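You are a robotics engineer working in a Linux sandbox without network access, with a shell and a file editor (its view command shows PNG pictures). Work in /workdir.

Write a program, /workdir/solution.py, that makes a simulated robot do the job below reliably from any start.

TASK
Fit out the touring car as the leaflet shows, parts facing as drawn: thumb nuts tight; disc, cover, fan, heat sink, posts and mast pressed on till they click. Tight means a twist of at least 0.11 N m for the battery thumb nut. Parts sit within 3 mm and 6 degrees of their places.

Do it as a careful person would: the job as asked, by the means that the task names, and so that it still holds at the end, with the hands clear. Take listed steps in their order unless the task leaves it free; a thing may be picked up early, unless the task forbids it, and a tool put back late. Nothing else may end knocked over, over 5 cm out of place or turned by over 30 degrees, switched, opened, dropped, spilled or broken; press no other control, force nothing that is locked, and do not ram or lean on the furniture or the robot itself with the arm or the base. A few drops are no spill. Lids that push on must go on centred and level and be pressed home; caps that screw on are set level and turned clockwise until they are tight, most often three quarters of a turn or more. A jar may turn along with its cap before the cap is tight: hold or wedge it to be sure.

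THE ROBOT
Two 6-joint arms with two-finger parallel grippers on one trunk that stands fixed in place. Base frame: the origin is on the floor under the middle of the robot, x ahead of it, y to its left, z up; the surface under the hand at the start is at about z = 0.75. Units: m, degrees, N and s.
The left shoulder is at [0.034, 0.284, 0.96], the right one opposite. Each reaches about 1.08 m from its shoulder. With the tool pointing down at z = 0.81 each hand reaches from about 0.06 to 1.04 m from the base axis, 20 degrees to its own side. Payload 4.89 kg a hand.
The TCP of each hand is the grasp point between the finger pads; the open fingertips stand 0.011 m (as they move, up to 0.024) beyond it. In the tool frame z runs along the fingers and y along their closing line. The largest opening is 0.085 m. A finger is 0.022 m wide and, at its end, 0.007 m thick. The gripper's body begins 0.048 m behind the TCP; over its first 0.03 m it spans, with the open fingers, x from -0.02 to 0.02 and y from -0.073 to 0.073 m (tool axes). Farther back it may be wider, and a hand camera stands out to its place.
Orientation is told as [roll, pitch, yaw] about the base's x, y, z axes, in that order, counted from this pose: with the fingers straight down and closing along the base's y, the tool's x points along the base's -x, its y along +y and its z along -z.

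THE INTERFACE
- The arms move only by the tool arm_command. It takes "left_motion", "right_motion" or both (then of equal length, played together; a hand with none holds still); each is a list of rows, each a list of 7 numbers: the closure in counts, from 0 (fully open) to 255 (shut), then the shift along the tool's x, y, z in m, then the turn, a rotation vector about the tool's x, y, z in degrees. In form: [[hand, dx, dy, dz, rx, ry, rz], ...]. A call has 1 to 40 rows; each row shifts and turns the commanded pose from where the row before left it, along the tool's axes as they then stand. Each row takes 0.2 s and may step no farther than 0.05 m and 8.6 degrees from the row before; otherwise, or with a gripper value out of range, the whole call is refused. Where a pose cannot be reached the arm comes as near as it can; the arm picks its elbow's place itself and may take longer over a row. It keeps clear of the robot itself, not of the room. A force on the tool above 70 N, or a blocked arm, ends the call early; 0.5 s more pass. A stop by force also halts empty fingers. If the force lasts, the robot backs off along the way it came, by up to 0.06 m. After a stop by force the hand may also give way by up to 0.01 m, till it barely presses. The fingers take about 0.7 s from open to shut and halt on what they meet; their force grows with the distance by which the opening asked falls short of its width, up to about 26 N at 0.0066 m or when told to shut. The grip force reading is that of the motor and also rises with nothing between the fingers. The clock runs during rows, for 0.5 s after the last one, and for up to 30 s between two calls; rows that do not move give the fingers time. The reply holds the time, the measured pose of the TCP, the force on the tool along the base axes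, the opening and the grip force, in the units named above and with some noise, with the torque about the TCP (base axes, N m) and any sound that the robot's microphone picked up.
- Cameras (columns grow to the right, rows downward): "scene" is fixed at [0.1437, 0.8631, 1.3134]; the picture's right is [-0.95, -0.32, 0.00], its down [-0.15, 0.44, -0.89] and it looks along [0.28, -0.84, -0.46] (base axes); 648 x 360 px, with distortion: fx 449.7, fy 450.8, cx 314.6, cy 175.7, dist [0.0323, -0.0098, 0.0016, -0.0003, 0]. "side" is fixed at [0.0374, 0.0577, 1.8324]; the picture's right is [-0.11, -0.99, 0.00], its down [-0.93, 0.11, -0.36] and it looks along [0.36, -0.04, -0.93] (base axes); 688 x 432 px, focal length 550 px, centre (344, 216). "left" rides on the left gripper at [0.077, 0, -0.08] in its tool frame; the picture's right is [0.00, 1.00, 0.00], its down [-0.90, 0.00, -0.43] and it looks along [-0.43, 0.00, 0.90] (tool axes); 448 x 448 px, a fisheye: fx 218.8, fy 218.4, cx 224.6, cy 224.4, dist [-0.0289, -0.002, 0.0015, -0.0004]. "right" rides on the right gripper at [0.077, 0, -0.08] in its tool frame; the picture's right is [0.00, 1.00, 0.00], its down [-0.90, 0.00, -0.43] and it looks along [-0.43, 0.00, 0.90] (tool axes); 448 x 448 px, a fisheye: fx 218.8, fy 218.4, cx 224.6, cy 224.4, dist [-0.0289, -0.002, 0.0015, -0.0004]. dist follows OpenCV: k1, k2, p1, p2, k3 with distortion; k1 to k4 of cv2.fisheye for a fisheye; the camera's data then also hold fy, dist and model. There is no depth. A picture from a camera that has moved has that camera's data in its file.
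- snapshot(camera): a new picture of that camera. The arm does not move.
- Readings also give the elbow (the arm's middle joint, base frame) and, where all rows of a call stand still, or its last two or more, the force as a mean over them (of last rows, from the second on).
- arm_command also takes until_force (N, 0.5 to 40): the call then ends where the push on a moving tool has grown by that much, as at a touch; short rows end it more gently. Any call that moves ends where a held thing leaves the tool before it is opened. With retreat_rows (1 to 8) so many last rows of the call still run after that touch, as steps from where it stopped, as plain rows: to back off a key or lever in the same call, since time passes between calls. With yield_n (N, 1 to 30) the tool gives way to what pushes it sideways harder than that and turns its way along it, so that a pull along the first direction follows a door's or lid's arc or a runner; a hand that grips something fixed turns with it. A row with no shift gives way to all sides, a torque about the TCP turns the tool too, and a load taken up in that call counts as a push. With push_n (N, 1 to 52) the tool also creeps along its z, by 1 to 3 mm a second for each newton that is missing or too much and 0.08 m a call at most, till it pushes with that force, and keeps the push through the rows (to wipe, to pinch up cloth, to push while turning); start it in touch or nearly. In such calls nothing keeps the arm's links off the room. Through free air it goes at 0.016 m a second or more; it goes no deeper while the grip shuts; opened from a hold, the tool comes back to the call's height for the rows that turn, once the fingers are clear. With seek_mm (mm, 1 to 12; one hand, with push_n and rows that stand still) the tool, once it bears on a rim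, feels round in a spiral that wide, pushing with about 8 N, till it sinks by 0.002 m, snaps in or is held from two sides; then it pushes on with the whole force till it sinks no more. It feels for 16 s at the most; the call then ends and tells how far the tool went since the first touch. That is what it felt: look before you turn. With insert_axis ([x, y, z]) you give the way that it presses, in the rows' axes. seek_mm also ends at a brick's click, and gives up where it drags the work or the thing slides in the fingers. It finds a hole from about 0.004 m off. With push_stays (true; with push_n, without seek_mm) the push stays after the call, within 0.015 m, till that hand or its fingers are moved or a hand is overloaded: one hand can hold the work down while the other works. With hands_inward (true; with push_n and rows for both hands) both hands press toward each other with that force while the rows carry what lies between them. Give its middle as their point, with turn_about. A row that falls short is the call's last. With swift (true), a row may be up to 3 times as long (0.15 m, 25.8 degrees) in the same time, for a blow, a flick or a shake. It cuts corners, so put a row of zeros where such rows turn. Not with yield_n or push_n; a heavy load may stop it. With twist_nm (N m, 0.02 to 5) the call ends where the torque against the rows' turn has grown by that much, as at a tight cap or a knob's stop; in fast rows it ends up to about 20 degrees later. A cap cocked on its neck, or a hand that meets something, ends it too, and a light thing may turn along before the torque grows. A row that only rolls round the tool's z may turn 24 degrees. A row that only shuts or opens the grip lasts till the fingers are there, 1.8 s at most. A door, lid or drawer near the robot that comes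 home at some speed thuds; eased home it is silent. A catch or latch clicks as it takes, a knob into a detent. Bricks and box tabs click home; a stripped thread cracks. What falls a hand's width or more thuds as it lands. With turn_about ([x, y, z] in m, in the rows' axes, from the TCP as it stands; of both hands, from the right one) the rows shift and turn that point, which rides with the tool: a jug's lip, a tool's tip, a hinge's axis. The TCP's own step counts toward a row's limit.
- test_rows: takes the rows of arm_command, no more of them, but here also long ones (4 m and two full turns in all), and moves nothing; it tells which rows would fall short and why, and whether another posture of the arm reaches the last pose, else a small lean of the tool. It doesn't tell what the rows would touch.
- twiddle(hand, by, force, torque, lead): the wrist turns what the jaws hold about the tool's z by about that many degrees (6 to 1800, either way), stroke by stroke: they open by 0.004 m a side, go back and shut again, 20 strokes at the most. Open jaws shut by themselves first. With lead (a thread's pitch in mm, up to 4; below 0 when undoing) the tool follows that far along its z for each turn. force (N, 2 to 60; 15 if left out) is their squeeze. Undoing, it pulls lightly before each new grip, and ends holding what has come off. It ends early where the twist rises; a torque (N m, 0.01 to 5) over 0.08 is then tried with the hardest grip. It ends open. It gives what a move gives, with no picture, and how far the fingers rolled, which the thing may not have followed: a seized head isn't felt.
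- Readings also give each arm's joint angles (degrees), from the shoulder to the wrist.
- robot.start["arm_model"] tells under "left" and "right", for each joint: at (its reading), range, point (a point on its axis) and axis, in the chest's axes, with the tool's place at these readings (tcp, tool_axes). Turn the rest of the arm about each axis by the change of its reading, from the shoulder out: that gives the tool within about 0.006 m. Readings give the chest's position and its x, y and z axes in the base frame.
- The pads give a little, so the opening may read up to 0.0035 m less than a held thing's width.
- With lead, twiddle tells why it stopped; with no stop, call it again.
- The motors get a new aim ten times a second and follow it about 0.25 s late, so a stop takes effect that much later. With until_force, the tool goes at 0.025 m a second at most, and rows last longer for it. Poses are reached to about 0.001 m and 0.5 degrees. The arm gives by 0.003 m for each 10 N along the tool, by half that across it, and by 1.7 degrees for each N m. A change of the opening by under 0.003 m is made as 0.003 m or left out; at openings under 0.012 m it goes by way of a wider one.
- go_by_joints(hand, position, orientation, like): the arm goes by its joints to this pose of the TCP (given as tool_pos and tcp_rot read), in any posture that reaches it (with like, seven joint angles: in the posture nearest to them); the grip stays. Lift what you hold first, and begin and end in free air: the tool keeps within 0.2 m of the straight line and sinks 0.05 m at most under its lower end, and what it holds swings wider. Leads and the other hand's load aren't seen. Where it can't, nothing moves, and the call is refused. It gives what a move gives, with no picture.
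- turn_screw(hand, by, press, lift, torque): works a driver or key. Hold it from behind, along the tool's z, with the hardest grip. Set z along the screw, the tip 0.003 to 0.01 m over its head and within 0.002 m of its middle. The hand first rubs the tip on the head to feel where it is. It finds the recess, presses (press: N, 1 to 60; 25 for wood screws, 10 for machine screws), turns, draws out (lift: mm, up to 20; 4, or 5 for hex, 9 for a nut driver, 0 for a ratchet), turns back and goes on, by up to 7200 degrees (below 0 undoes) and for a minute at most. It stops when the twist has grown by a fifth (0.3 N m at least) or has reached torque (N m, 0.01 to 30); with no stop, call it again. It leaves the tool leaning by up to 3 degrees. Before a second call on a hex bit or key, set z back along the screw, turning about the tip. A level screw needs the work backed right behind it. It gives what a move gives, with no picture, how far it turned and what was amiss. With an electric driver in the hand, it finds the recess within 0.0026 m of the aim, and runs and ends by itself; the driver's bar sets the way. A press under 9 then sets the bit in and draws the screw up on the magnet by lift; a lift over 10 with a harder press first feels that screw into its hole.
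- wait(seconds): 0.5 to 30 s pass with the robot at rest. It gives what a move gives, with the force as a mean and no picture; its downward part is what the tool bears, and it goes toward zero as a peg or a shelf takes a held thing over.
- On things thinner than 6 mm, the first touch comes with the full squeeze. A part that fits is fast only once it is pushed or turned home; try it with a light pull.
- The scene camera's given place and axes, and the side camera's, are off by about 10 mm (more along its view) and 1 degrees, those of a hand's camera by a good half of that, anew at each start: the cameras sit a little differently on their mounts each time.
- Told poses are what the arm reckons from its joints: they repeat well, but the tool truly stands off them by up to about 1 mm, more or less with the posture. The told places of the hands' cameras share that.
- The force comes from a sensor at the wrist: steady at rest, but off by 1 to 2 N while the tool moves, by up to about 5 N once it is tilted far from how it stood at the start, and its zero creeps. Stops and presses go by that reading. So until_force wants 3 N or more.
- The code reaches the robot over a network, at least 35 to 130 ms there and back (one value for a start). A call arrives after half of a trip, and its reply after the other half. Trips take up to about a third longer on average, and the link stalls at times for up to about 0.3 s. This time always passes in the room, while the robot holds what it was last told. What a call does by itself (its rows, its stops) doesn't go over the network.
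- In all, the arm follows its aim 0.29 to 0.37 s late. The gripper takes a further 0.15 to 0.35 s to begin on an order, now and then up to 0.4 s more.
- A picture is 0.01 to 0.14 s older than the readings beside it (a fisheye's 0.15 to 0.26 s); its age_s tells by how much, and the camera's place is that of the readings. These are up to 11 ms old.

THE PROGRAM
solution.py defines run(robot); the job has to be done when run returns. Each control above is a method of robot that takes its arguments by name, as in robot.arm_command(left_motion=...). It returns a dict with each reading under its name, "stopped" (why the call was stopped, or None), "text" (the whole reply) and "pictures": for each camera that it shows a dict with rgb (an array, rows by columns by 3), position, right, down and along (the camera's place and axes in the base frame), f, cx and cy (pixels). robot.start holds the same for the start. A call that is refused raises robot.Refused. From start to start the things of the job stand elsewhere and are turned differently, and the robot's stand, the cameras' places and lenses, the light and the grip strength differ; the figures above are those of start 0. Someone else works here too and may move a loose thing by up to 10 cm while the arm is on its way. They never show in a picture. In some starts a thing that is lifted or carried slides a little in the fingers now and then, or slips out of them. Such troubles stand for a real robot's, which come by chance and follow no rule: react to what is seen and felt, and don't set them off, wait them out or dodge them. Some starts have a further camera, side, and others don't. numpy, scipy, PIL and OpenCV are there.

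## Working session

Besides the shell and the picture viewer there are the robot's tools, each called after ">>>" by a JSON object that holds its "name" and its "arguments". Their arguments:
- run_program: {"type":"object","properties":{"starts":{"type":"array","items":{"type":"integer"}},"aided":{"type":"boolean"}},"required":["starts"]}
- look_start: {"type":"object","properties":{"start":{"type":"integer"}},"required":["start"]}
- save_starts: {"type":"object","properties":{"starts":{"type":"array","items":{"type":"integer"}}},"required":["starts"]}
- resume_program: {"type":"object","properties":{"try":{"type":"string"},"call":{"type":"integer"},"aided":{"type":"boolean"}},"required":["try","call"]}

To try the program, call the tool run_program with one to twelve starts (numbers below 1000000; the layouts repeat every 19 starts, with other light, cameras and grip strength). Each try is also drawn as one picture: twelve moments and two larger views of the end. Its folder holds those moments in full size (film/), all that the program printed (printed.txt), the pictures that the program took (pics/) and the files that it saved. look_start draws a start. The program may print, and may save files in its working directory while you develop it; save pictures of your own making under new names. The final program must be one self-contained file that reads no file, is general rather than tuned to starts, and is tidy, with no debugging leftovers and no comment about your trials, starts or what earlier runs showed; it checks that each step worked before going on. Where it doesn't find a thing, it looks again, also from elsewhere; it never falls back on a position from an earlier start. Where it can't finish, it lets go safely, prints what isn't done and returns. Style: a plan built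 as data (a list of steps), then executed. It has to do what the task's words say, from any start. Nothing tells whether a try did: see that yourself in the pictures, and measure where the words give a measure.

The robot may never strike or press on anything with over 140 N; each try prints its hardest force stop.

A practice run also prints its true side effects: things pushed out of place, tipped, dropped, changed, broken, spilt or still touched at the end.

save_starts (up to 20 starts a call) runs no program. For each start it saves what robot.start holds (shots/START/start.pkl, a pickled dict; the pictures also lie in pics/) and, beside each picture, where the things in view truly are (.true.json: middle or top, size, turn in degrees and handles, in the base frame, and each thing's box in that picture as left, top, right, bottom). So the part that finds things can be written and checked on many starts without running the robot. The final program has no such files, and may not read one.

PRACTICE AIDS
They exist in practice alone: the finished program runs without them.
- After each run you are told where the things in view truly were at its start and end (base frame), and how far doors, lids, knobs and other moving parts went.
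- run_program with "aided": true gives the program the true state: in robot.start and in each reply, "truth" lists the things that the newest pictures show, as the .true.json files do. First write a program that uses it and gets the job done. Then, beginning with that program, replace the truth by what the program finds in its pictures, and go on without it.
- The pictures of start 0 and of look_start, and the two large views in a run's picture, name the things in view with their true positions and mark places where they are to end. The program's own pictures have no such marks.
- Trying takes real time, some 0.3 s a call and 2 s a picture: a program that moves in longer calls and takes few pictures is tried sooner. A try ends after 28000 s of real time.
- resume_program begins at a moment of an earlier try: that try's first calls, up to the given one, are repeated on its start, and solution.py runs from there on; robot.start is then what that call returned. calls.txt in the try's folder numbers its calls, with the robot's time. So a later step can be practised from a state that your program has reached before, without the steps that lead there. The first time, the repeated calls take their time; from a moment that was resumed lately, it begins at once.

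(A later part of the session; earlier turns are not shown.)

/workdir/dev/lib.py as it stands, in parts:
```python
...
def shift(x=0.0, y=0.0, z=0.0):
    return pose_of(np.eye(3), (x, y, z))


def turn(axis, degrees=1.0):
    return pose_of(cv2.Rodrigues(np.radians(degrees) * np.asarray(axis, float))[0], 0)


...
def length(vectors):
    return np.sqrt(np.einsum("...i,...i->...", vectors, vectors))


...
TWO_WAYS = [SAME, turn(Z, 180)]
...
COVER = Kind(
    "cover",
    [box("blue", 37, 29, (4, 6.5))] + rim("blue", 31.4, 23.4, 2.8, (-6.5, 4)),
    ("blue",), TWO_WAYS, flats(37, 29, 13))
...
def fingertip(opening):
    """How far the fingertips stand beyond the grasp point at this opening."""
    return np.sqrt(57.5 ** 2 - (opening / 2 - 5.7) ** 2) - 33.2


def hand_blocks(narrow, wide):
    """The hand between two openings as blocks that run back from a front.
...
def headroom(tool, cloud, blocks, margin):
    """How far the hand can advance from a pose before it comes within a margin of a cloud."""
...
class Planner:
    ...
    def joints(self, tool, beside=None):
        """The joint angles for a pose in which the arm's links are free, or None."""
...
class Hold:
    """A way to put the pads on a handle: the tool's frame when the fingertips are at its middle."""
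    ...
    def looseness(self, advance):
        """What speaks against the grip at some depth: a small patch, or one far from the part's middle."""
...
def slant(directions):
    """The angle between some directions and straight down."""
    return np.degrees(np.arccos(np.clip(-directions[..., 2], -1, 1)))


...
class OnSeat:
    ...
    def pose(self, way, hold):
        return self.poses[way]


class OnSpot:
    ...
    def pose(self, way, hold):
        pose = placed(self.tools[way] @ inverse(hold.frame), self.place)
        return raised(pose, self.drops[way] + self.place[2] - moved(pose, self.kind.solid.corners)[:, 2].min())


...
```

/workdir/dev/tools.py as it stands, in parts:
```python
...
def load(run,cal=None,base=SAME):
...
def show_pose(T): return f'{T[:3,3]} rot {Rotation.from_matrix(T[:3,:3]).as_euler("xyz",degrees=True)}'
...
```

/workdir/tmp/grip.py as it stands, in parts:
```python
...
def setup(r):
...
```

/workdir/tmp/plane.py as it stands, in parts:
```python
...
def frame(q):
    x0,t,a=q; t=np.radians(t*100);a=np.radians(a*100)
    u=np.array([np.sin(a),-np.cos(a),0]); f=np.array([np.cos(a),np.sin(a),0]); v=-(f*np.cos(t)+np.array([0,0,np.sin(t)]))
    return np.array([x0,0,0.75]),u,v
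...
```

```bash
cd /workdir && sed -n 1,400p runs/014_start1/log.txt | cut -c1-170 | head -150; ls runs | tail -30
```

```text
37 55 left agreement 0.78 glare [np.float64(0.002162388392857143), np.float64(0.0)]
68 112 right agreement 0.77 glare [np.float64(0.002162388392857143), np.float64(0.0)]
68 112 missing []
68 112 motor
74 155   seen 0.72 odds 2.6 [-430.8   31.2    2.8] [  -0.  -43. -166.]
74 155   misfit 357.8 -44.2 166.6 
74 155   grip right seats=True c1.0 0/0 w60+10/10 to [-73.  32.  47.] [0. 0. 0.]
78 166   took: left 1.3 width 60.0/60.0 [-0.5 -0.1 -0.1]
82 176       hand: 0.61 usual=True across -0.0 along 1.7 turn -1.0 slid=False
84 181       > until_force=4 z=61.2 F=[ 0. -0. -0.] w=60.0 TOUCH 
84 181   at [-0.1  0.3  0. ]
84 181   at [-0.1  0.3  0. ]
93 196   seen 0.64 odds 1.9 [-73.2  32.7  47.1] [-0.  1. -0.]
93 196   misfit 0.7 0.1 0.6 
93 196 speed controller
100 216   seen 0.60 odds 0.6 [ 257.2 -126.9   -5.1] [ -0.   1. -12.]
100 216   misfit 325.9 -44.6 12.5 
100 216   grip left seats=False c0.8 1/0 w34+7/10 to [340.   34.   10.8] [  0.   0. -30.]
104 228   took: left 0.8 width 33.9/34.0 [0.  0.  1.1]
108 236       > until_force=3 z=26.4 F=[ 0. -0.  1.] w=33.9 TOUCH 
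108 236   down: left 0.6
117 252   seen 0.59 odds 1.4 [339.7  33.7  11.2] [ -0.   0. -30.]
117 252   misfit 364.7 -28.3 29.8 
117 252   grip left seats=True c0.7 0/0 w32+10/10 to [-25.   36.   39.5] [0. 0. 0.]
121 262   took: left 0.5 width 31.9/32.0 [-0.2 -0.1  0.7]
125 272       hand: 0.63 usual=True across 0.5 along 1.3 turn -6.6 slid=True
127 276       > until_force=4 z=62.4 F=[-0.  0.  2.] w=31.9 TOUCH 
127 276   at [-0.8 -0.3  0.4]
127 276   at [-0.8 -0.3  0.4]
136 294   seen 0.59 odds 0.7 [-24.6  35.7  39.4] [-0. -2. -0.]
136 294   misfit 0.5 -0.1 1.8 
136 294 receiver
142 309   seen 0.78 odds 2.5 [ 185.9 -119.9    1.4] [  0. -47. 104.]
142 309   misfit 226.9 -35.6 87.5 
142 309   grip left seats=False c1.5 17/30 w22+10/10 to [340.   34.    8.3] [  0.   0. 180.]
147 325   took: left 0.5 width 22.0/22.0 [ 0.  -0.7  0.2]
151 334   down: left 0.3
160 349   seen 0.66 odds 2.6 [340.9  34.2   8.3] [  0.   1. 180.]
160 349   misfit 319.9 -28.7 0.5 
160 349   grip left seats=True c0.7 1/0 w22+10/10 to [21. 36. 37.] [  0.   0. 180.]
164 359   took: left 1.0 width 22.0/22.0 [-0.6  0.5  0. ]
168 367       hand: 0.69 usual=True across -0.3 along 1.5 turn -3.8 slid=False
170 372       > until_force=4 z=67.0 F=[-1.  1. -0.] w=22.0 TOUCH 
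170 372   at [ 0.4 -0.   5.1]
171 389       > push_n=10 seek_mm=3 z=61.6 F=[-1.  4.  8.] w=22.0  
171 389   at [ 0.7  0.2 -0.3]
180 406   seen 0.65 odds 2.0 [21.5 36.6 37.4] [  -1.   -0. -180.]
180 406   misfit 0.8 0.4 0.8 
180 406 servo
186 421   seen 0.54 odds 1.7 [204.   97.6  21.8] [ -2.  -0. -14.]
186 421   misfit 145.7 -27.7 13.9 
186 421   grip left seats=True c0.1 2/0 w20+10/10 to [72.  36.  49.5] [0. 0. 0.]
190 432   took: left 0.7 width 20.3/20.0 [-0.7  0.9  0.2]
194 439       hand: 0.65 usual=True across -0.1 along 0.4 turn -2.0 slid=False
196 444       > until_force=4 z=73.8 F=[-0.  1. -1.] w=20.0 TOUCH 
196 444   at [ 0.6 -0.1  7.3]
197 461       > push_n=10 seek_mm=3 z=67.9 F=[0. 0. 0.] w=20.0 it sank and bears again, or is held from two sides 
197 461   at [0.8 1.  1.4]
206 477   seen 0.56 odds 0.5 [73.1 36.4 49.3] [-0. -1. -1.]
206 477   misfit 1.2 -0.2 1.4 
206 477 heat sink
213 497   seen 0.57 odds 2.8 [-403.3  -64.2    1. ] [ -3.  27. 148.]
213 497   misfit 344.1 -63.3 41.4 
213 497   grip right seats=True c2.4 27/0 w26+10/10 to [-73.   32.   64.3] [  0.   0. 180.]
214 501   TROUBLE there is no free way
222 517   seen 0.55 odds 2.7 [-403.1  -64.2    1. ] [ -4.  27. 147.]
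222 517   misfit 343.8 -63.3 41.5 
222 517   grip right seats=True c2.4 27/0 w26+10/10 to [-73.   32.   64.3] [  0.   0. 180.]
223 521   TROUBLE there is no free way
231 537   seen 0.55 odds 2.7 [-403.   -64.1    1. ] [ -4.  27. 147.]
231 537   misfit 343.8 -63.3 41.4 
231 537   grip right seats=True c2.9 4/30 w26+10/10 to [-73.   32.   64.3] [  0.   0. 180.]
235 549   took: left 0.6 width 26.1/26.0 [ 0.   0.5 -0.6]
239 558       hand: 0.54 usual=False across -1.4 along 6.0 turn 27.0 slid=True
241 562       > until_force=4 z=103.3 F=[-0.  1. -0.] w=26.1 TOUCH 
241 562   at [-0.9 -0.8 12.2]
242 566       > push_n=25 seek_mm=3 z=88.1 F=[-1.  0.  2.] w=26.1 it sank and bears again, or is held from two sides 
242 566   at [-1.6 -0.9 -2.6]
243 568       > push_n=28 z=87.9 F=[-7. -1. 28.] w=26.1  
245 573   TROUBLE the right arm did not arrive: it fell short
253 585   seen 0.43 odds 0.7 [-72.2  30.3  73.1] [  0.  -2. 180.]
253 585   misfit 1.9 8.8 2.5 
253 585   grip right seats=True c1.2 2/0 w26+10/10 to [-73.   32.   64.3] [  0.   0. 180.]
257 594   took: left 0.5 width 0.0/26.0 [ 0.  -0.5 -0.3]
259 598   TROUBLE the fingers did not close on it
267 620   seen 0.41 odds 1.5 [-75.8  33.7  67.7] [ 4. -6. -0.]
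267 620   misfit 3.3 3.4 7.1 
267 620   grip left seats=True c1.4 7/0 w26+10/10 to [-73.   32.   64.3] [0. 0. 0.]
271 629   took: left 0.8 width 26.1/26.0 [0.1 0.1 0.4]
275 634       hand: 0.69 usual=True across -1.7 along 6.6 turn 6.0 slid=True
277 639       > until_force=4 z=94.3 F=[-1.  1.  1.] w=26.1 TOUCH 
277 639   at [0.9 0.1 0.5]
277 639   at [0.9 0.1 0.5]
278 641       > push_n=28 z=88.1 F=[-5.  5. 23.] w=26.1  snap
280 646   TROUBLE the left arm did not arrive: it fell short
288 657   seen 0.58 odds 1.8 [-72.9  32.2  64.9] [-2. -1. -1.]
288 657   misfit 0.2 0.6 2.9 fast
288 657 fan
294 677   seen 0.56 odds 0.5 [ 308.  -127.7   -3.1] [-10. -89. 100.]
294 677   misfit 371.0 -55.9 89.4 
294 677   grip left seats=False c3.9 44/30 w25+10/10 to [340.   34.    8.8] [  0. -15.  90.]
298 692   took: left 0.3 width 24.9/25.0 [ 0.  -1.5  0.7]
302 700   down: left 0.5
311 716   seen 0.76 odds 1.7 [339.8  36.    6.3] [-0.  0. -0.]
311 716   misfit 364.8 -46.5 0.3 
311 716   grip left seats=True c0.9 0/0 w25+10/10 to [-25.   36.   52.8] [0. 0. 0.]
315 726   took: left 0.6 width 24.9/25.0 [-0.8 -0.1  0.2]
319 735       hand: 0.59 usual=True across -0.2 along -0.1 turn -1.5 slid=False
321 740       > until_force=4 z=76.9 F=[-1.  0.  1.] w=24.9 TOUCH 
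321 740   at [-0.4 -0.5  1.1]
321 740   at [-0.4 -0.5  1.1]
322 742       > push_n=28 z=75.2 F=[-7.  4. 29.] w=24.9  snap
324 746   TROUBLE the left arm did not arrive: it fell short
332 762   seen 0.64 odds 0.7 [-25.2  35.6  52.8] [-0.  0. -0.]
332 762   misfit 0.5 -0.0 0.6 fast
332 762 cover
338 776   seen 0.77 odds 2.4 [233.3 -44.3   6.8] [ -1.   0. 156.]
338 776   misfit 227.0 -35.9 23.9 
338 776   grip left seats=True c0.8 1/0 w29+10/7 to [21.  36.  42.7] [  0.   0. 180.]
342 786   took: left 0.4 width 28.7/29.0 [-0.2  0.2  0.3]
346 793       hand: 0.67 usual=True across -0.3 along -0.8 turn 0.6 slid=False
348 798       > until_force=4 z=70.2 F=[-1. -0.  2.] w=28.7 TOUCH 
348 798   at [ 0.7 -0.7  8.8]
349 802       > push_n=25 seek_mm=3 z=60.9 F=[-1.  0.  3.] w=28.7 it sank and bears again, or is held from two sides snap
349 802   at [-0.1  0.3 -0.5]
358 819   seen 0.79 odds 2.7 [21.2 36.2 42.4] [ -1.   2. 180.]
358 819   misfit 0.3 -0.3 2.4 fast
358 819 disc
364 832   seen 0.67 odds 2.0 [209.   12.6   4.8] [ 1. -0. 51.]
364 832   misfit 129.3 -64.9 1.0 
364 832   grip left seats=True c1.9 1/0 w20+10/10 to [81.8 36.  69.7] [ 0.  0. 30.]
368 844   took: left 0.1 width 19.7/20.0 [-0.6 -0.5  0.5]
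372 850       hand: 0.00 usual=True across -0.8 along 2.3 turn 0.9 slid=False
374 855       > until_force=4 z=91.9 F=[-1. -0.  0.] w=19.7 TOUCH 
374 855   at [-0.3  0.5  0.6]
374 855   at [-0.3  0.5  0.6]
375 857       > push_n=28 z=85.8 F=[-7.  3. 25.] w=19.7  snap
377 862   TROUBLE the left arm did not arrive: it fell short
385 872   seen 0.69 odds 2.2 [82.1 36.3 70.2] [-1. -1. 29.]
385 872   misfit 0.5 0.5 1.7 fast
385 872 foam bumper
391 884   seen 0.71 odds 0.7 [150.5 168.2   9.7] [ 0. -1. 90.]
391 884   misfit 173.1 -28.3 89.8 
391 884   grip left seats=True c2.3 1/0 w36+10/10 to [191.6   0.   48. ] [0. 0. 0.]
395 896   took: left 0.8 width 24.9/36.0 [-0.5 -0.2  0. ]
399 903       hand: 0.18 usual=True across 0.4 along 0.9 turn -0.8 slid=False
401 907       > until_force=4 z=91.3 F=[-0. -0.  1.] w=24.9 TOUCH 
401 907   at [ 0.2 -0.1 31.4]
402 918       > push_n=10 seek_mm=3 z=59.2 F=[-1.  0.  0.] w=36.0 it sank and bears again, or is held from two sides 
402 918   at [ 0.6  0.6 -0.7]
008_start17
008_start18
008_start2
008_start3
008_start5
008_start7
008_start9
010_start1
010_start12
010_start14
010_start16
010_start17
010_start18
010_start3
010_start5
010_start7
010_start9
011_start0
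012_start0
013_start2
013_start7
014_start0
014_start1
014_start14
014_start16
014_start18
014_start2
014_start5
014_start7
015_start14
```

```bash
cd /workdir && python3 dev/lg.py 014_1 402 2000 | cut -c1-700
```

```text
| > push=10 seek=3 z=59.2 F=[-1 0 0] w=36.0 SANK | at [0.6 0.6 -0.7] 
 412 seen 0.71 o0.7 [191.8 1.1 38.6] [0 0 0] | misfit 1.2 0.6 0.3 
#412 t935 transponder 
 420 seen 0.65 o2.5 [-311.4 99.5 6.7] [0 3 11] | misfit 418.9 -28.3 11.5 | grip right SEAT c1.2 3/0 w24+10/10 | took 0.4 w24.1/24.0 | hand: 0.64 0.1 2.8 0.3 | TF=[0 1 1] | at [-0.5 0.6 0.8] 
 440 seen 0.65 o2.6 [85 -35.3 34.4] [-1 1 0] | misfit 0.7 -0.6 0.9 
#440 t999 battery 
 446 seen 0.57 o2.1 [-221.7 40.8 12.6] [3 0 118] | misfit 233.7 -28.9 118.0 | grip right SEAT c1.0 3/0 w47+7/10 | took 0.9 w47.6/47.0 | hand: 0.54 -0.2 2.4 -1.6 | TF=[0 0 -1] | at [-0.3 -0.3 6] | > push=10 seek=3 z=63.0 F=[1 0 -2] w=47.3 SANK | at [-0.7 0.8 -0.5] 
 466 seen 0.56 o1.5 [-0.1 -32.3 41.3] [3 0 0] | misfit 0.7 -0.2 2.9 
#466 t1058 bumper plate 
 473 seen 0.75 o2.4 [-28.2 98.3 6.7] [0 0 103] | misfit 233.9 -46.6 77.4 | grip left SEAT c0.8 1/0 w7+10/10 | took 0.2 w7.2/6.6 | hand: 0.71 -0.1 -0.1 0.8 | at [0.1 0.3 -0.8] 
 493 seen 0.79 o2.7 [184.3 0.3 54] [0 0 0] | misfit 0.4 0.7 0.4 
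#493 t1124 strap 
 500 seen 0.81 o2.5 [-125 160.2 6.3] [-2 0 0] | misfit 230.1 -54.0 1.7 | grip right SEAT c0.6 2/0 w7+10/10 | took 0.8 w8.1/7.0 | hand: 0.79 0.3 -0.4 -0.8 | TF=[-2 0 1] | at [0.1 0.2 0.6] 
 519 seen 0.74 o2.4 [-0.3 -32.5 60.8] [-1 0 0] | misfit 0.6 0.5 0.6 
#519 t1184 thumb nut 
 526 seen 0.65 o1.9 [-33.2 245.5 -10] [0 1 -23] | misfit 293.6 -72.7 1.1 | grip left SEAT c0.7 1/0 w16+10/10 | took 0.9 w14.8/16.0 | hand: 0.58 -0.3 1.8 -3.3 | TF=[-1 0 1] | at [0.3 0.2 5] 
 545 seen 0.74 o2.1 [60.3 -32.7 68] [1 -1 15] | misfit 0.4 5.3 1.0 | twiddled [0.8 0.6 -1] None | twiddled [0.9 0.3 -1.2] None | > by=1080 torque=0.16 lead=0.8 z=87.9 F=[-1 0 0] w=23.2 TIGHT | twiddled [0.4 0.1 -1.4] TIGHT 
 560 seen 0.63 o2.0 [60.5 -32.8 63.1] [1 0 16] | misfit 0.6 0.4 1.5 fast 
#560 t1429 thumb nut 
 567 seen 0.76 o2.6 [-195.2 125.2 5.8] [0 -2 3] | misfit 208.1 -56.9 1.9 | grip right SEAT c0.9 2/0 w16+10/10 | took 0.6 w15.7/16.0 | hand: 0.73 -0.3 1.9 -0.2 | TF=[-1 -1 0] | at [-0.2 0.1 4.8] 
 586 seen 0.73 o1.8 [-60.1 -32.9 67.6] [1 1 14] | misfit 0.1 4.9 1.5 | twiddled [0 0.6 -2.4] None | twiddled [-0.6 1 -2.8] None | > by=1080 torque=0.16 lead=0.8 z=85.9 F=[-1 0 0] w=24.1 TIGHT | twiddled [0.2 0.5 -3] TIGHT 
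 601 seen 0.67 o1.5 [-60 -32.4 63] [1 -1 16] | misfit 0.6 0.3 1.3 fast 
#601 t1670 mast 
 607 seen 0.77 o2.3 [-354.8 107.6 43.1] [0 0 -10] | misfit 310.3 -28.7 0.1 | grip right SEAT c0.1 0/0 w5+10/10 | took 0.4 w3.2/4.6 | > z=166.7 F=[-1 0 0] w=0.0 the held thing left the tool | TROUBLE the right: stopped in row 5 (right hand): the held thing left the tool; the commanded pose is now the measured one 
 622 seen 0.74 o2.5 [-355.2 107.2 43.5] [0 0 -30] | misfit 310.4 -28.3 0.1 | grip right SEAT c0.1 0/0 w5+10/10 | took 0.5 w3.2/4.6 | hand: 0.00 0.1 1.0 0.8 | TF=[-1 0 1] | at [-0.5 -0.3 8.6] | > push=25 seek=3 z=70.9 F=[-1 -1 3] w=3.2 SANK snap | at [0 0.4 -7.9] 
 643 seen 0.61 o1.4 [-86.8 -48.2 72.3] [0 0 -64] | misfit 0.8 0.5 0.2 fast 
#643 t1760 post 
 650 seen 0.66 o2.6 [298.6 149.1 8.2] [-88 42 8] | misfit 165.3 -64.8 88.6 | grip left SEAT c7.3 29/60 w13+4/7 | TROUBLE the left: it fell short 
 660 seen 0.70 o2.4 [298.6 149 7.1] [85 73 -178] | misfit 165.2 -65.9 88.6 | grip left SEAT c11.7 29/60 w13+4/4 | took 0.6 w12.8/13.0 | hand: 0.63 -0.3 0.4 1.1 | at [0.2 -0.1 3.7] 
 680 seen 0.62 o2.4 [184.5 30.1 74.4] [0 0 142] | misfit 0.5 1.4 0.3 | TF=[0 0 2] | > push=34 z=119.7 F=[-5 1 33] w=0.0 snap | pressed [-0.5 -0.9 -1.7] | TROUBLE the left: it fell short 
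 693 seen 0.69 o1.9 [184.2 30 73.4] [0 0 136] | misfit 0.2 0.4 0.1 fast 
#693 t1879 post 
 699 seen 0.55 o2.2 [332.2 102.7 7.4] [-59 -86 -130] | misfit 199.0 -65.6 87.9 | grip left SEAT c5.3 58/30 w13+7/10 | took 0.6 w12.8/13.0 | hand: 0.00 -2.2 2.4 4.6 SLID | TF=[1 -2 1] | at [-0.2 0.2 6.8] | > push=25 seek=3 z=72.2 F=[0 -2 2] w=12.8 SANK snap | at [-0.8 0.1 -1.2] 
 719 seen 0.60 o1.7 [183.8 -30 73.6] [0 -1 70] | misfit 0.2 0.6 0.7 fast 
#719 t1947 post 
 725 seen 0.67 o2.4 [-44.6 191.6 7.4] [-88 -35 55] | misfit 194.7 -91.3 88.4 | grip left SEAT c4.7 58/30 w13+7/10 | took 0.9 w12.8/13.0 | hand: 0.00 -1.3 -0.2 7.2 SLID | TF=[0 1 1] | at [0.1 0.7 7.3] | > push=25 seek=3 z=98.4 F=[-1 2 1] w=12.8 SANK snap | at [0 0.7 -1.5] 
 745 seen 0.63 o1.5 [-150.1 28.5 98.8] [0 0 -96] | misfit 0.5 0.1 0.3 fast 
#745 t2010 post 
 751 seen 0.56 o2.4 [123.3 236.2 -8.2] [89 5 31] | misfit 380.2 -106.9 89.1 | grip left SEAT c7.7 29/60 w13+7/4 | took 0.9 w12.8/13.0 | hand: 0.00 0.3 0.3 -0.9 | TF=[0 1 -1] | at [-0.2 -0.3 7.4] | > push=25 seek=3 z=95.8 F=[0 1 1] w=12.8 SANK | at [-0.6 0.5 1.8] 
 773 seen 0.62 o1.6 [-149.8 -27.5 100.1] [0 0 -132] | misfit 0.5 1.4 0.2 | TF=[0 0 1] | > push=34 z=144.8 F=[-3 2 34] w=0.0 snap | pressed [-0.9 -0.9 -2.3] | TROUBLE the left: it fell short 
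 786 seen 0.62 o2.1 [-150.2 -27.4 98.5] [-1 0 -158] | misfit 0.7 -0.2 0.9 fast 
#787 t2112 end cpu 159
```

```bash
cd /workdir && cat runs/015_start14/log.txt | cut -c1-260 | head -30; python3 dev/lg.py 014_18 | grep -c TROUBLE; cat tmp/grip.py; cat dev/fake.py
```

```text
4 12 start [300.   19.9  39.6] [-0.5 -0.1 -0.5] 0.0
5 14       > until_force=4 z=24.1 F=[0. 0. 0.] w=0.0 TOUCH 
5 14 touch [300.   19.4  24.1] [0.  0.  0.3] 0.0
6 16       > push_n=28 z=23.9 F=[-7.  1. 26.] w=0.0  
6 16 push [300.   19.5  23.9] [-6.9  1.4 26.5] 0.0
6 16 t: 15.8
left_tool_pos: [0.5238, 0.2747, 0.7897]
left_tcp_rot ht_mean force: [0.35, -0.39, -0.2]
right_torque: [0.06, 0.07, 0.0]
right_width: 0.0851
right_finger_force: 0.1
right_joint angles: [-14.2, -33.6, 0.0, 109.1, 75.5, 90.0, -14.2]
right_elbow: [-0.1659, -0.3558, 1.3141]
left joints allow a turn about the tool's z of: [260.0, -80.0]
chest position: [-0.0004, -0.0003, 0.9599]
chest axes: [[1.0, 0.0, 0.0006], [0.0, 1.0, 0.0002], [-0.0006, -0.0002, 1.0]]
7 18 up28 [300.   19.8  42. ] [ 0.  -0.2 -0.8] 0.0
8 19 start [299.9  20.   40. ] [-0.3 -0.1 -0.4] 0.0
9 20       > until_force=4 z=24.2 F=[-0. -0.  1.] w=0.0 TOUCH 
9 20 touch [300.   20.   24.2] [-0.2 -0.3  1. ] 0.0
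10 22       > push_n=28 z=24.0 F=[-7.  1. 27.] w=0.0  
10 22 push [300.   20.1  24. ] [-6.9  1.3 26.7] 0.0
11 24 still [300.   20.1  24. ] [-6.9  1.4 26.6] 0.0
12 25 up28 [299.8  19.9  41.4] [-0.6  0.  -0.6] 0.0
13 26 start [299.9  20.   40.4] [-0.3 -0.1 -0.6] 0.0
14 28       > until_force=4 z=24.3 F=[-0.  0.  0.] w=0.0 TOUCH 
14 28 touch [299.6  20.5  24.3] [-0.4  0.   0.4] 0.0
15 30       > push_n=28 z=24.1 F=[-7.  1. 27.] w=0.0  
15 30 push [299.6  20.6  24.1] [-7.2  1.2 26.7] 0.0
16 32 wait [299.6  20.6  24.1] [-7.2  1.5 26.6] 0.0
9
from fake import *
import lib; lib.note=lambda *a:None
def setup(r):
    R=FakeRobot(r); D=pickle.load(open(f'runs/008_start{r}/views.pkl','rb'))
    if os.path.exists(f'runs/010_start{r}'):
        V=pickle.load(open(f'runs/010_start{r}/views.pkl','rb')); L=pickle.load(open(f'tmp/loc{r}.pkl','rb'))
        parts=[Part(KINDS[V['views'][i]['tag'][0]],L[i][0]) for i in L]; lf=V['leaflet']
    else:
        F=pickle.load(open(f'tmp/found{r}.pkl','rb')); parts=[Part(KINDS[i],p) for i,p in F['parts']]; lf=F['leaflet']
    for p in parts:
        p.pose=squared(p.kind,p.pose)
        if p.kind is MOTOR: p.pose=p.pose@turn(Y,{2:-105,9:85,12:155,14:112}.get(r,0)-signed_angle(Z,p.pose[:3,2],p.pose[:3,1]))
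    c=Cell(R,Scene(parts,lf))
    for a in c.arms: a.base,a.mount=D['arms'][a.side if r!=3 else 'left']
    return c
def gs(p,g): return f"c{g.cost:.1f} {slant((p.pose@g.hold)[:3,2]):.0f}/{slant((g.goal@g.hold)[:3,2]):.0f} w{g.width:.0f}+{g.opening-g.width:.0f}/{g.release-g.width:.0f}"
def seat_of(st): return OnSeat(st.kind,st.seat,st.joint.resting+np.linspace(0,st.early,3 if st.early else 1))
if __name__=='__main__':
  for r in map(int,sys.argv[1:]):
    c=setup(r); out=[]; t0=time.time(); moves=0
    for st in PLAN:
        k=st.kind; P=[p for p in c.scene.parts if p.kind is k and not p.fitted]
        if not P: continue
        p=min(P,key=lambda p:length(p.place-st.place)); t=time.time(); s=f"{k.name[:4]}({tilt_of(k,p.pose):.0f})"
        for n in range(6):
            pl=c.planners[c.nearest_arm(p.place)]
            g=plan_move(pl,p,seat_of(st),n); moves+=1
            if g and g.seats: s+=' '+gs(p,g)+(f' e{g.goal[2,3]-st.place[2]:.0f}' if g.goal[2,3]-st.place[2]>.1 else ''); break
            if not g:
                try: T,o=plan_drag(pl,p); s+=f' drag{o.round()} s{slant(T[:3,2]):.0f}'; p.pose=shift(*o)@p.pose; continue
                except Trouble: s+=f' NONE {p.place.round()}'; break
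            s+=f' >{gs(p,g)}({tilt_of(k,g.goal):.0f})'; p.pose=g.goal
            if 1<tilt_of(k,g.goal)<55 and k is not MOTOR: p.pose=shift(*g.goal[:2,3])@turn(Z,20)
            p.pose=raised(p.pose,-moved(p.pose,k.solid.corners)[:,2].min())
            if k is not MOTOR: p.pose=squared(k,p.pose)
        if n or g is None or g.cost>4.5: out.append(s+(f' {time.time()-t:.0f}s' if time.time()-t>5 else ''))
        p.pose=st.seat; p.fitted=True
    print(r,f'{time.time()-t0:.0f}s {moves}m',' | '.join(out),flush=True)
"""Kinematic stand-in for the robot: checks planning without the simulator."""
from tools import *
class FakeRobot:
    class Refused(Exception): pass
    def __init__(s,i):
        s.start=pickle.load(open(f'/workdir/shots/{i}/start.pkl','rb')); s.r=dict(s.start); s.t=0; s.calls=0
        s.T={h:Arm(s,h).tool for h in('left','right')}
    def arm_command(s,left_motion=None,right_motion=None,**k):
        h='left' if left_motion else 'right'; rows=left_motion or right_motion; assert len(rows)<=40
        for r in rows:
            assert length(np.array(r[1:4]))<=.05 and length(np.array(r[4:]))<=8.6,r
            s.T[h]=twisted(s.T[h],np.r_[1000*np.array(r[1:4]),r[4:]])
        s.t+=.2*len(rows)+.7; s.calls+=1; s.r=dict(s.r); T=s.T[h]@inverse(HAND_DOWN)
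        s.r[h+'_tool_pos']=T[:3,3]/1000; s.r[h+'_tcp_rot']=Rotation.from_matrix(T[:3,:3]).as_euler('xyz',degrees=True)
        s.r[h+'_width']=np.interp(rows[-1][0],[0,100,170,215,255],[85.1,52.3,28.2,13.2,0])/1000; s.r['stopped']=None; s.r['t']=s.t
        return s.r
    def snapshot(s,camera):
        p=dict(s.start['pictures'][camera]); C=s.T[camera]@CAMERA_MOUNT; p['right'],p['down'],p['along']=C[:3,:3].T
        return dict(pictures={camera:p})
import lib; lib.DEBUG=lambda *a: None
```

```bash
cd /workdir && cat > tmp/t1.py <<'E'
from tools import *
import collections,re
O=pickle.load(open('runs/015_start14/tests.pkl','rb'))
c=collections.Counter(re.sub(r'[\d.]+','N',o[4]['text'])[:330] for o in O)
for k,v in c.most_common(8): print(v,k)
print(O[0][4].keys())
for o in O:
    if 'every row' not in o[4]['text']: print(o[0],o[1][:3,3].round(),round(slant(o[1][:3,2])),o[2].round(),o[3],o[4]['text'][:200])
E
./py tmp/t1.py | cut -c1-420 | head -40; grep -h "fell short" -B3 runs/014_start14/log.txt | grep -A3 "grip " | cut -c1-150 | head -12
```

```text
259 every row is in reach
1 right hand would fall short: row N (row N: the arm would meet the robot's body; short by N m and N degrees; another posture of the arm reaches the last pose)
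dict_keys(['stopped', 'text', 'every row is in reach'])
right [-157.  196.   30.] 64 [ 51.  31. 132. 133. 150.  93.] 9 right hand would fall short: row 9 (row 9: the arm would meet the robot's body; short by 0.024 m and 13.0 degrees; another posture of the arm reaches the last pose)
394 862   grip left seats=False c4.9 53/45 w36+7/10 to [270.  -26.    9.4] [  0.   0. 150.]
396 871   TROUBLE the left arm did not arrive: it fell short
404 884   seen 0.71 odds 0.4 [108.8 214.1   3.6] [ 4. 37. 96.]
404 884   misfit 229.6 -34.4 99.7 
404 884   grip left seats=False c8.4 53/45 w36+7/10 to [270.  -26.    9.4] [  0.   0. 150.]
406 895   TROUBLE the left arm did not arrive: it fell short
414 908   seen 0.72 odds 0.4 [108.7 214.3   3.6] [ 4. 37. 95.]
414 908   misfit 229.7 -34.4 99.7 
414 908   grip left seats=False c11.4 53/45 w36+7/10 to [270.  -26.    9.4] [  0.   0. 150.]
416 919   TROUBLE the left arm did not arrive: it fell short
424 932   seen 0.72 odds 0.5 [108.9 214.2   3.5] [ 3. 37. 95.]
424 932   misfit 229.6 -34.5 99.7 
```

```bash
cd /workdir && cat tmp/showc.py | head -20; ./py tmp/showc.py 17:COVER 16:COVER; cat > tmp/t2.py <<'E'
from grip import *
for r in (16,17):
    c=setup(r); p=next(p for p in c.scene.parts if p.kind is COVER); print(r,show_pose(p.pose))
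    for q in c.scene.parts:
        if q is not p and length(q.place-p.place)<110: print('  ',q.kind.name,show_pose(q.pose))
E
./py tmp/t2.py
```

```text
from tools import *
@lru_cache(2)
def LV(r): return load_views(f'010_start{r}')
def closeups(r,k,idx=0):
    V,D=LV(r); W=[v for v in V if KINDS[v.tag[0]] is k]; return W[3*idx:3*idx+3]
if __name__=='__main__':
  rows=[];row=[]
  for a in sys.argv[1:]:
    r,name=a.split(':'); idx=int(name[-1]) if name[-1].isdigit() else 0; k=globals()[name.rstrip('0123456789')]
    W=closeups(r,k,idx)
    row+=[overlay(v,[],v.tag[1],k.solid.radius*2+70,240) for v in W]
    if len(row)==6: rows.append(row); row=[]
  sheet(rows+([row] if row else []),'tmp/o.png')
16 [162.85 -78.74   6.01] rot [-0.77  0.15 87.33]
   receiver [ 216.64 -125.32   -8.24] rot [ -0.05   0.01 110.11]
17 [180.14 -73.12   6.39] rot [-0.9  -0.85 90.74]
   receiver [ 172.62 -132.18   -7.99] rot [ 0.1   0.03 29.3 ]
```

View /workdir/tmp/o.png

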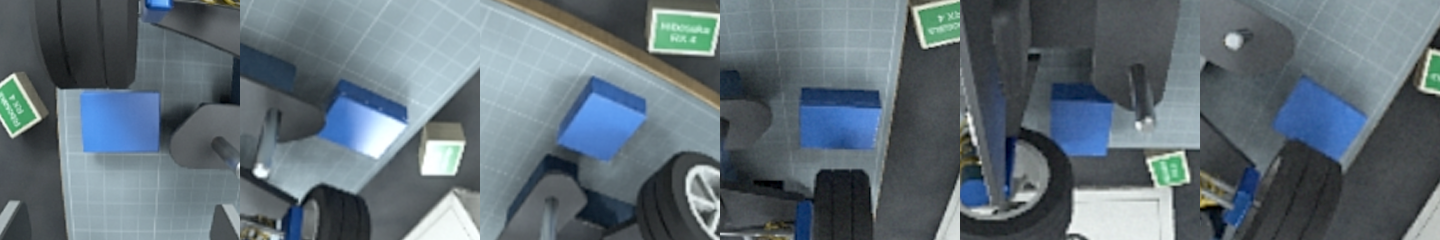

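```bash
cd /workdir && cat > tmp/t3.py <<'E'
from grip import *
c=setup(17); p=next(p for p in c.scene.parts if p.kind is COVER); print(show_pose(c.scene.leaflet))
cloud=c.scene.cloud(p.place,p)
for arm in c.arms[:1]:
  pl=c.planners[arm]; out=[]
  for hi,handle in enumerate(COVER.handles[:2]):
    for angle,flip,aside,roll,yaw in product(range(105,256,5),(0,1),range(-20,21,2),(0,-8,8,-15,15),(0,-12,12)):
        h=Hold(COVER,handle,turn(Y,angle)@TWO_WAYS[flip]@shift(aside))
        T=p.pose@h.frame@shift(z=fingertip(h.width))@turn(X,roll)@turn(Z,yaw)@shift(z=-fingertip(h.width))
        extra=abs(np.sin(np.radians(roll)))*13+abs(np.sin(np.radians(yaw)))*20
        room=headroom(T,cloud,hand_blocks(h.width,h.width+4.4+extra),0.6)
        if room<-25: continue
        lo=h.looseness(min(room,h.deepest))
        if lo<np.inf and pl.joints(T) is not None: out.append((abs(roll)+abs(yaw),round(lo,1),hi,angle,flip,aside,roll,yaw,round(room,1)))
  out.sort(); print(arm.side,len(out)); 
  seen=set()
  for o in out:
      k=(o[2],o[6],o[7])
      if k not in seen: seen.add(k); print(o)
E
time ./py tmp/t3.py
```

```text
[ -66.09 -200.15  -11.95] rot [-0.12  0.08  8.66]
left 99
(0, np.float64(5.8), 1, 155, 1, -18, 0, 0, np.float32(-8.5))
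(12, np.float64(4.3), 0, 165, 0, 18, 0, 12, np.float32(-2.5))
(12, np.float64(5.3), 1, 160, 0, 20, 0, -12, np.float32(-6.6))
(15, np.float64(5.6), 1, 140, 1, -4, 15, 0, np.float32(-11.3))
(20, np.float64(2.6), 1, 155, 0, 12, -8, -12, np.float32(-5.5))
(20, np.float64(2.6), 1, 155, 1, -12, 8, -12, np.float32(-5.5))
(20, np.float64(3.3), 0, 145, 0, 8, 8, 12, np.float32(-6.6))
(20, np.float64(3.3), 0, 145, 1, -8, -8, 12, np.float32(-6.6))
(20, np.float64(3.7), 0, 170, 0, -18, 8, -12, np.float32(1.8))
(20, np.float64(3.7), 0, 170, 1, 18, -8, -12, np.float32(1.8))
(27, np.float64(2.1), 1, 140, 0, 0, -15, -12, np.float32(-3.7))
(27, np.float64(2.1), 1, 140, 1, 0, 15, -12, np.float32(-3.7))
(27, np.float64(3.4), 0, 130, 1, -2, -15, 12, np.float32(-8.0))
real	0m16.317s
user	0m16.116s
sys	0m0.174s
```

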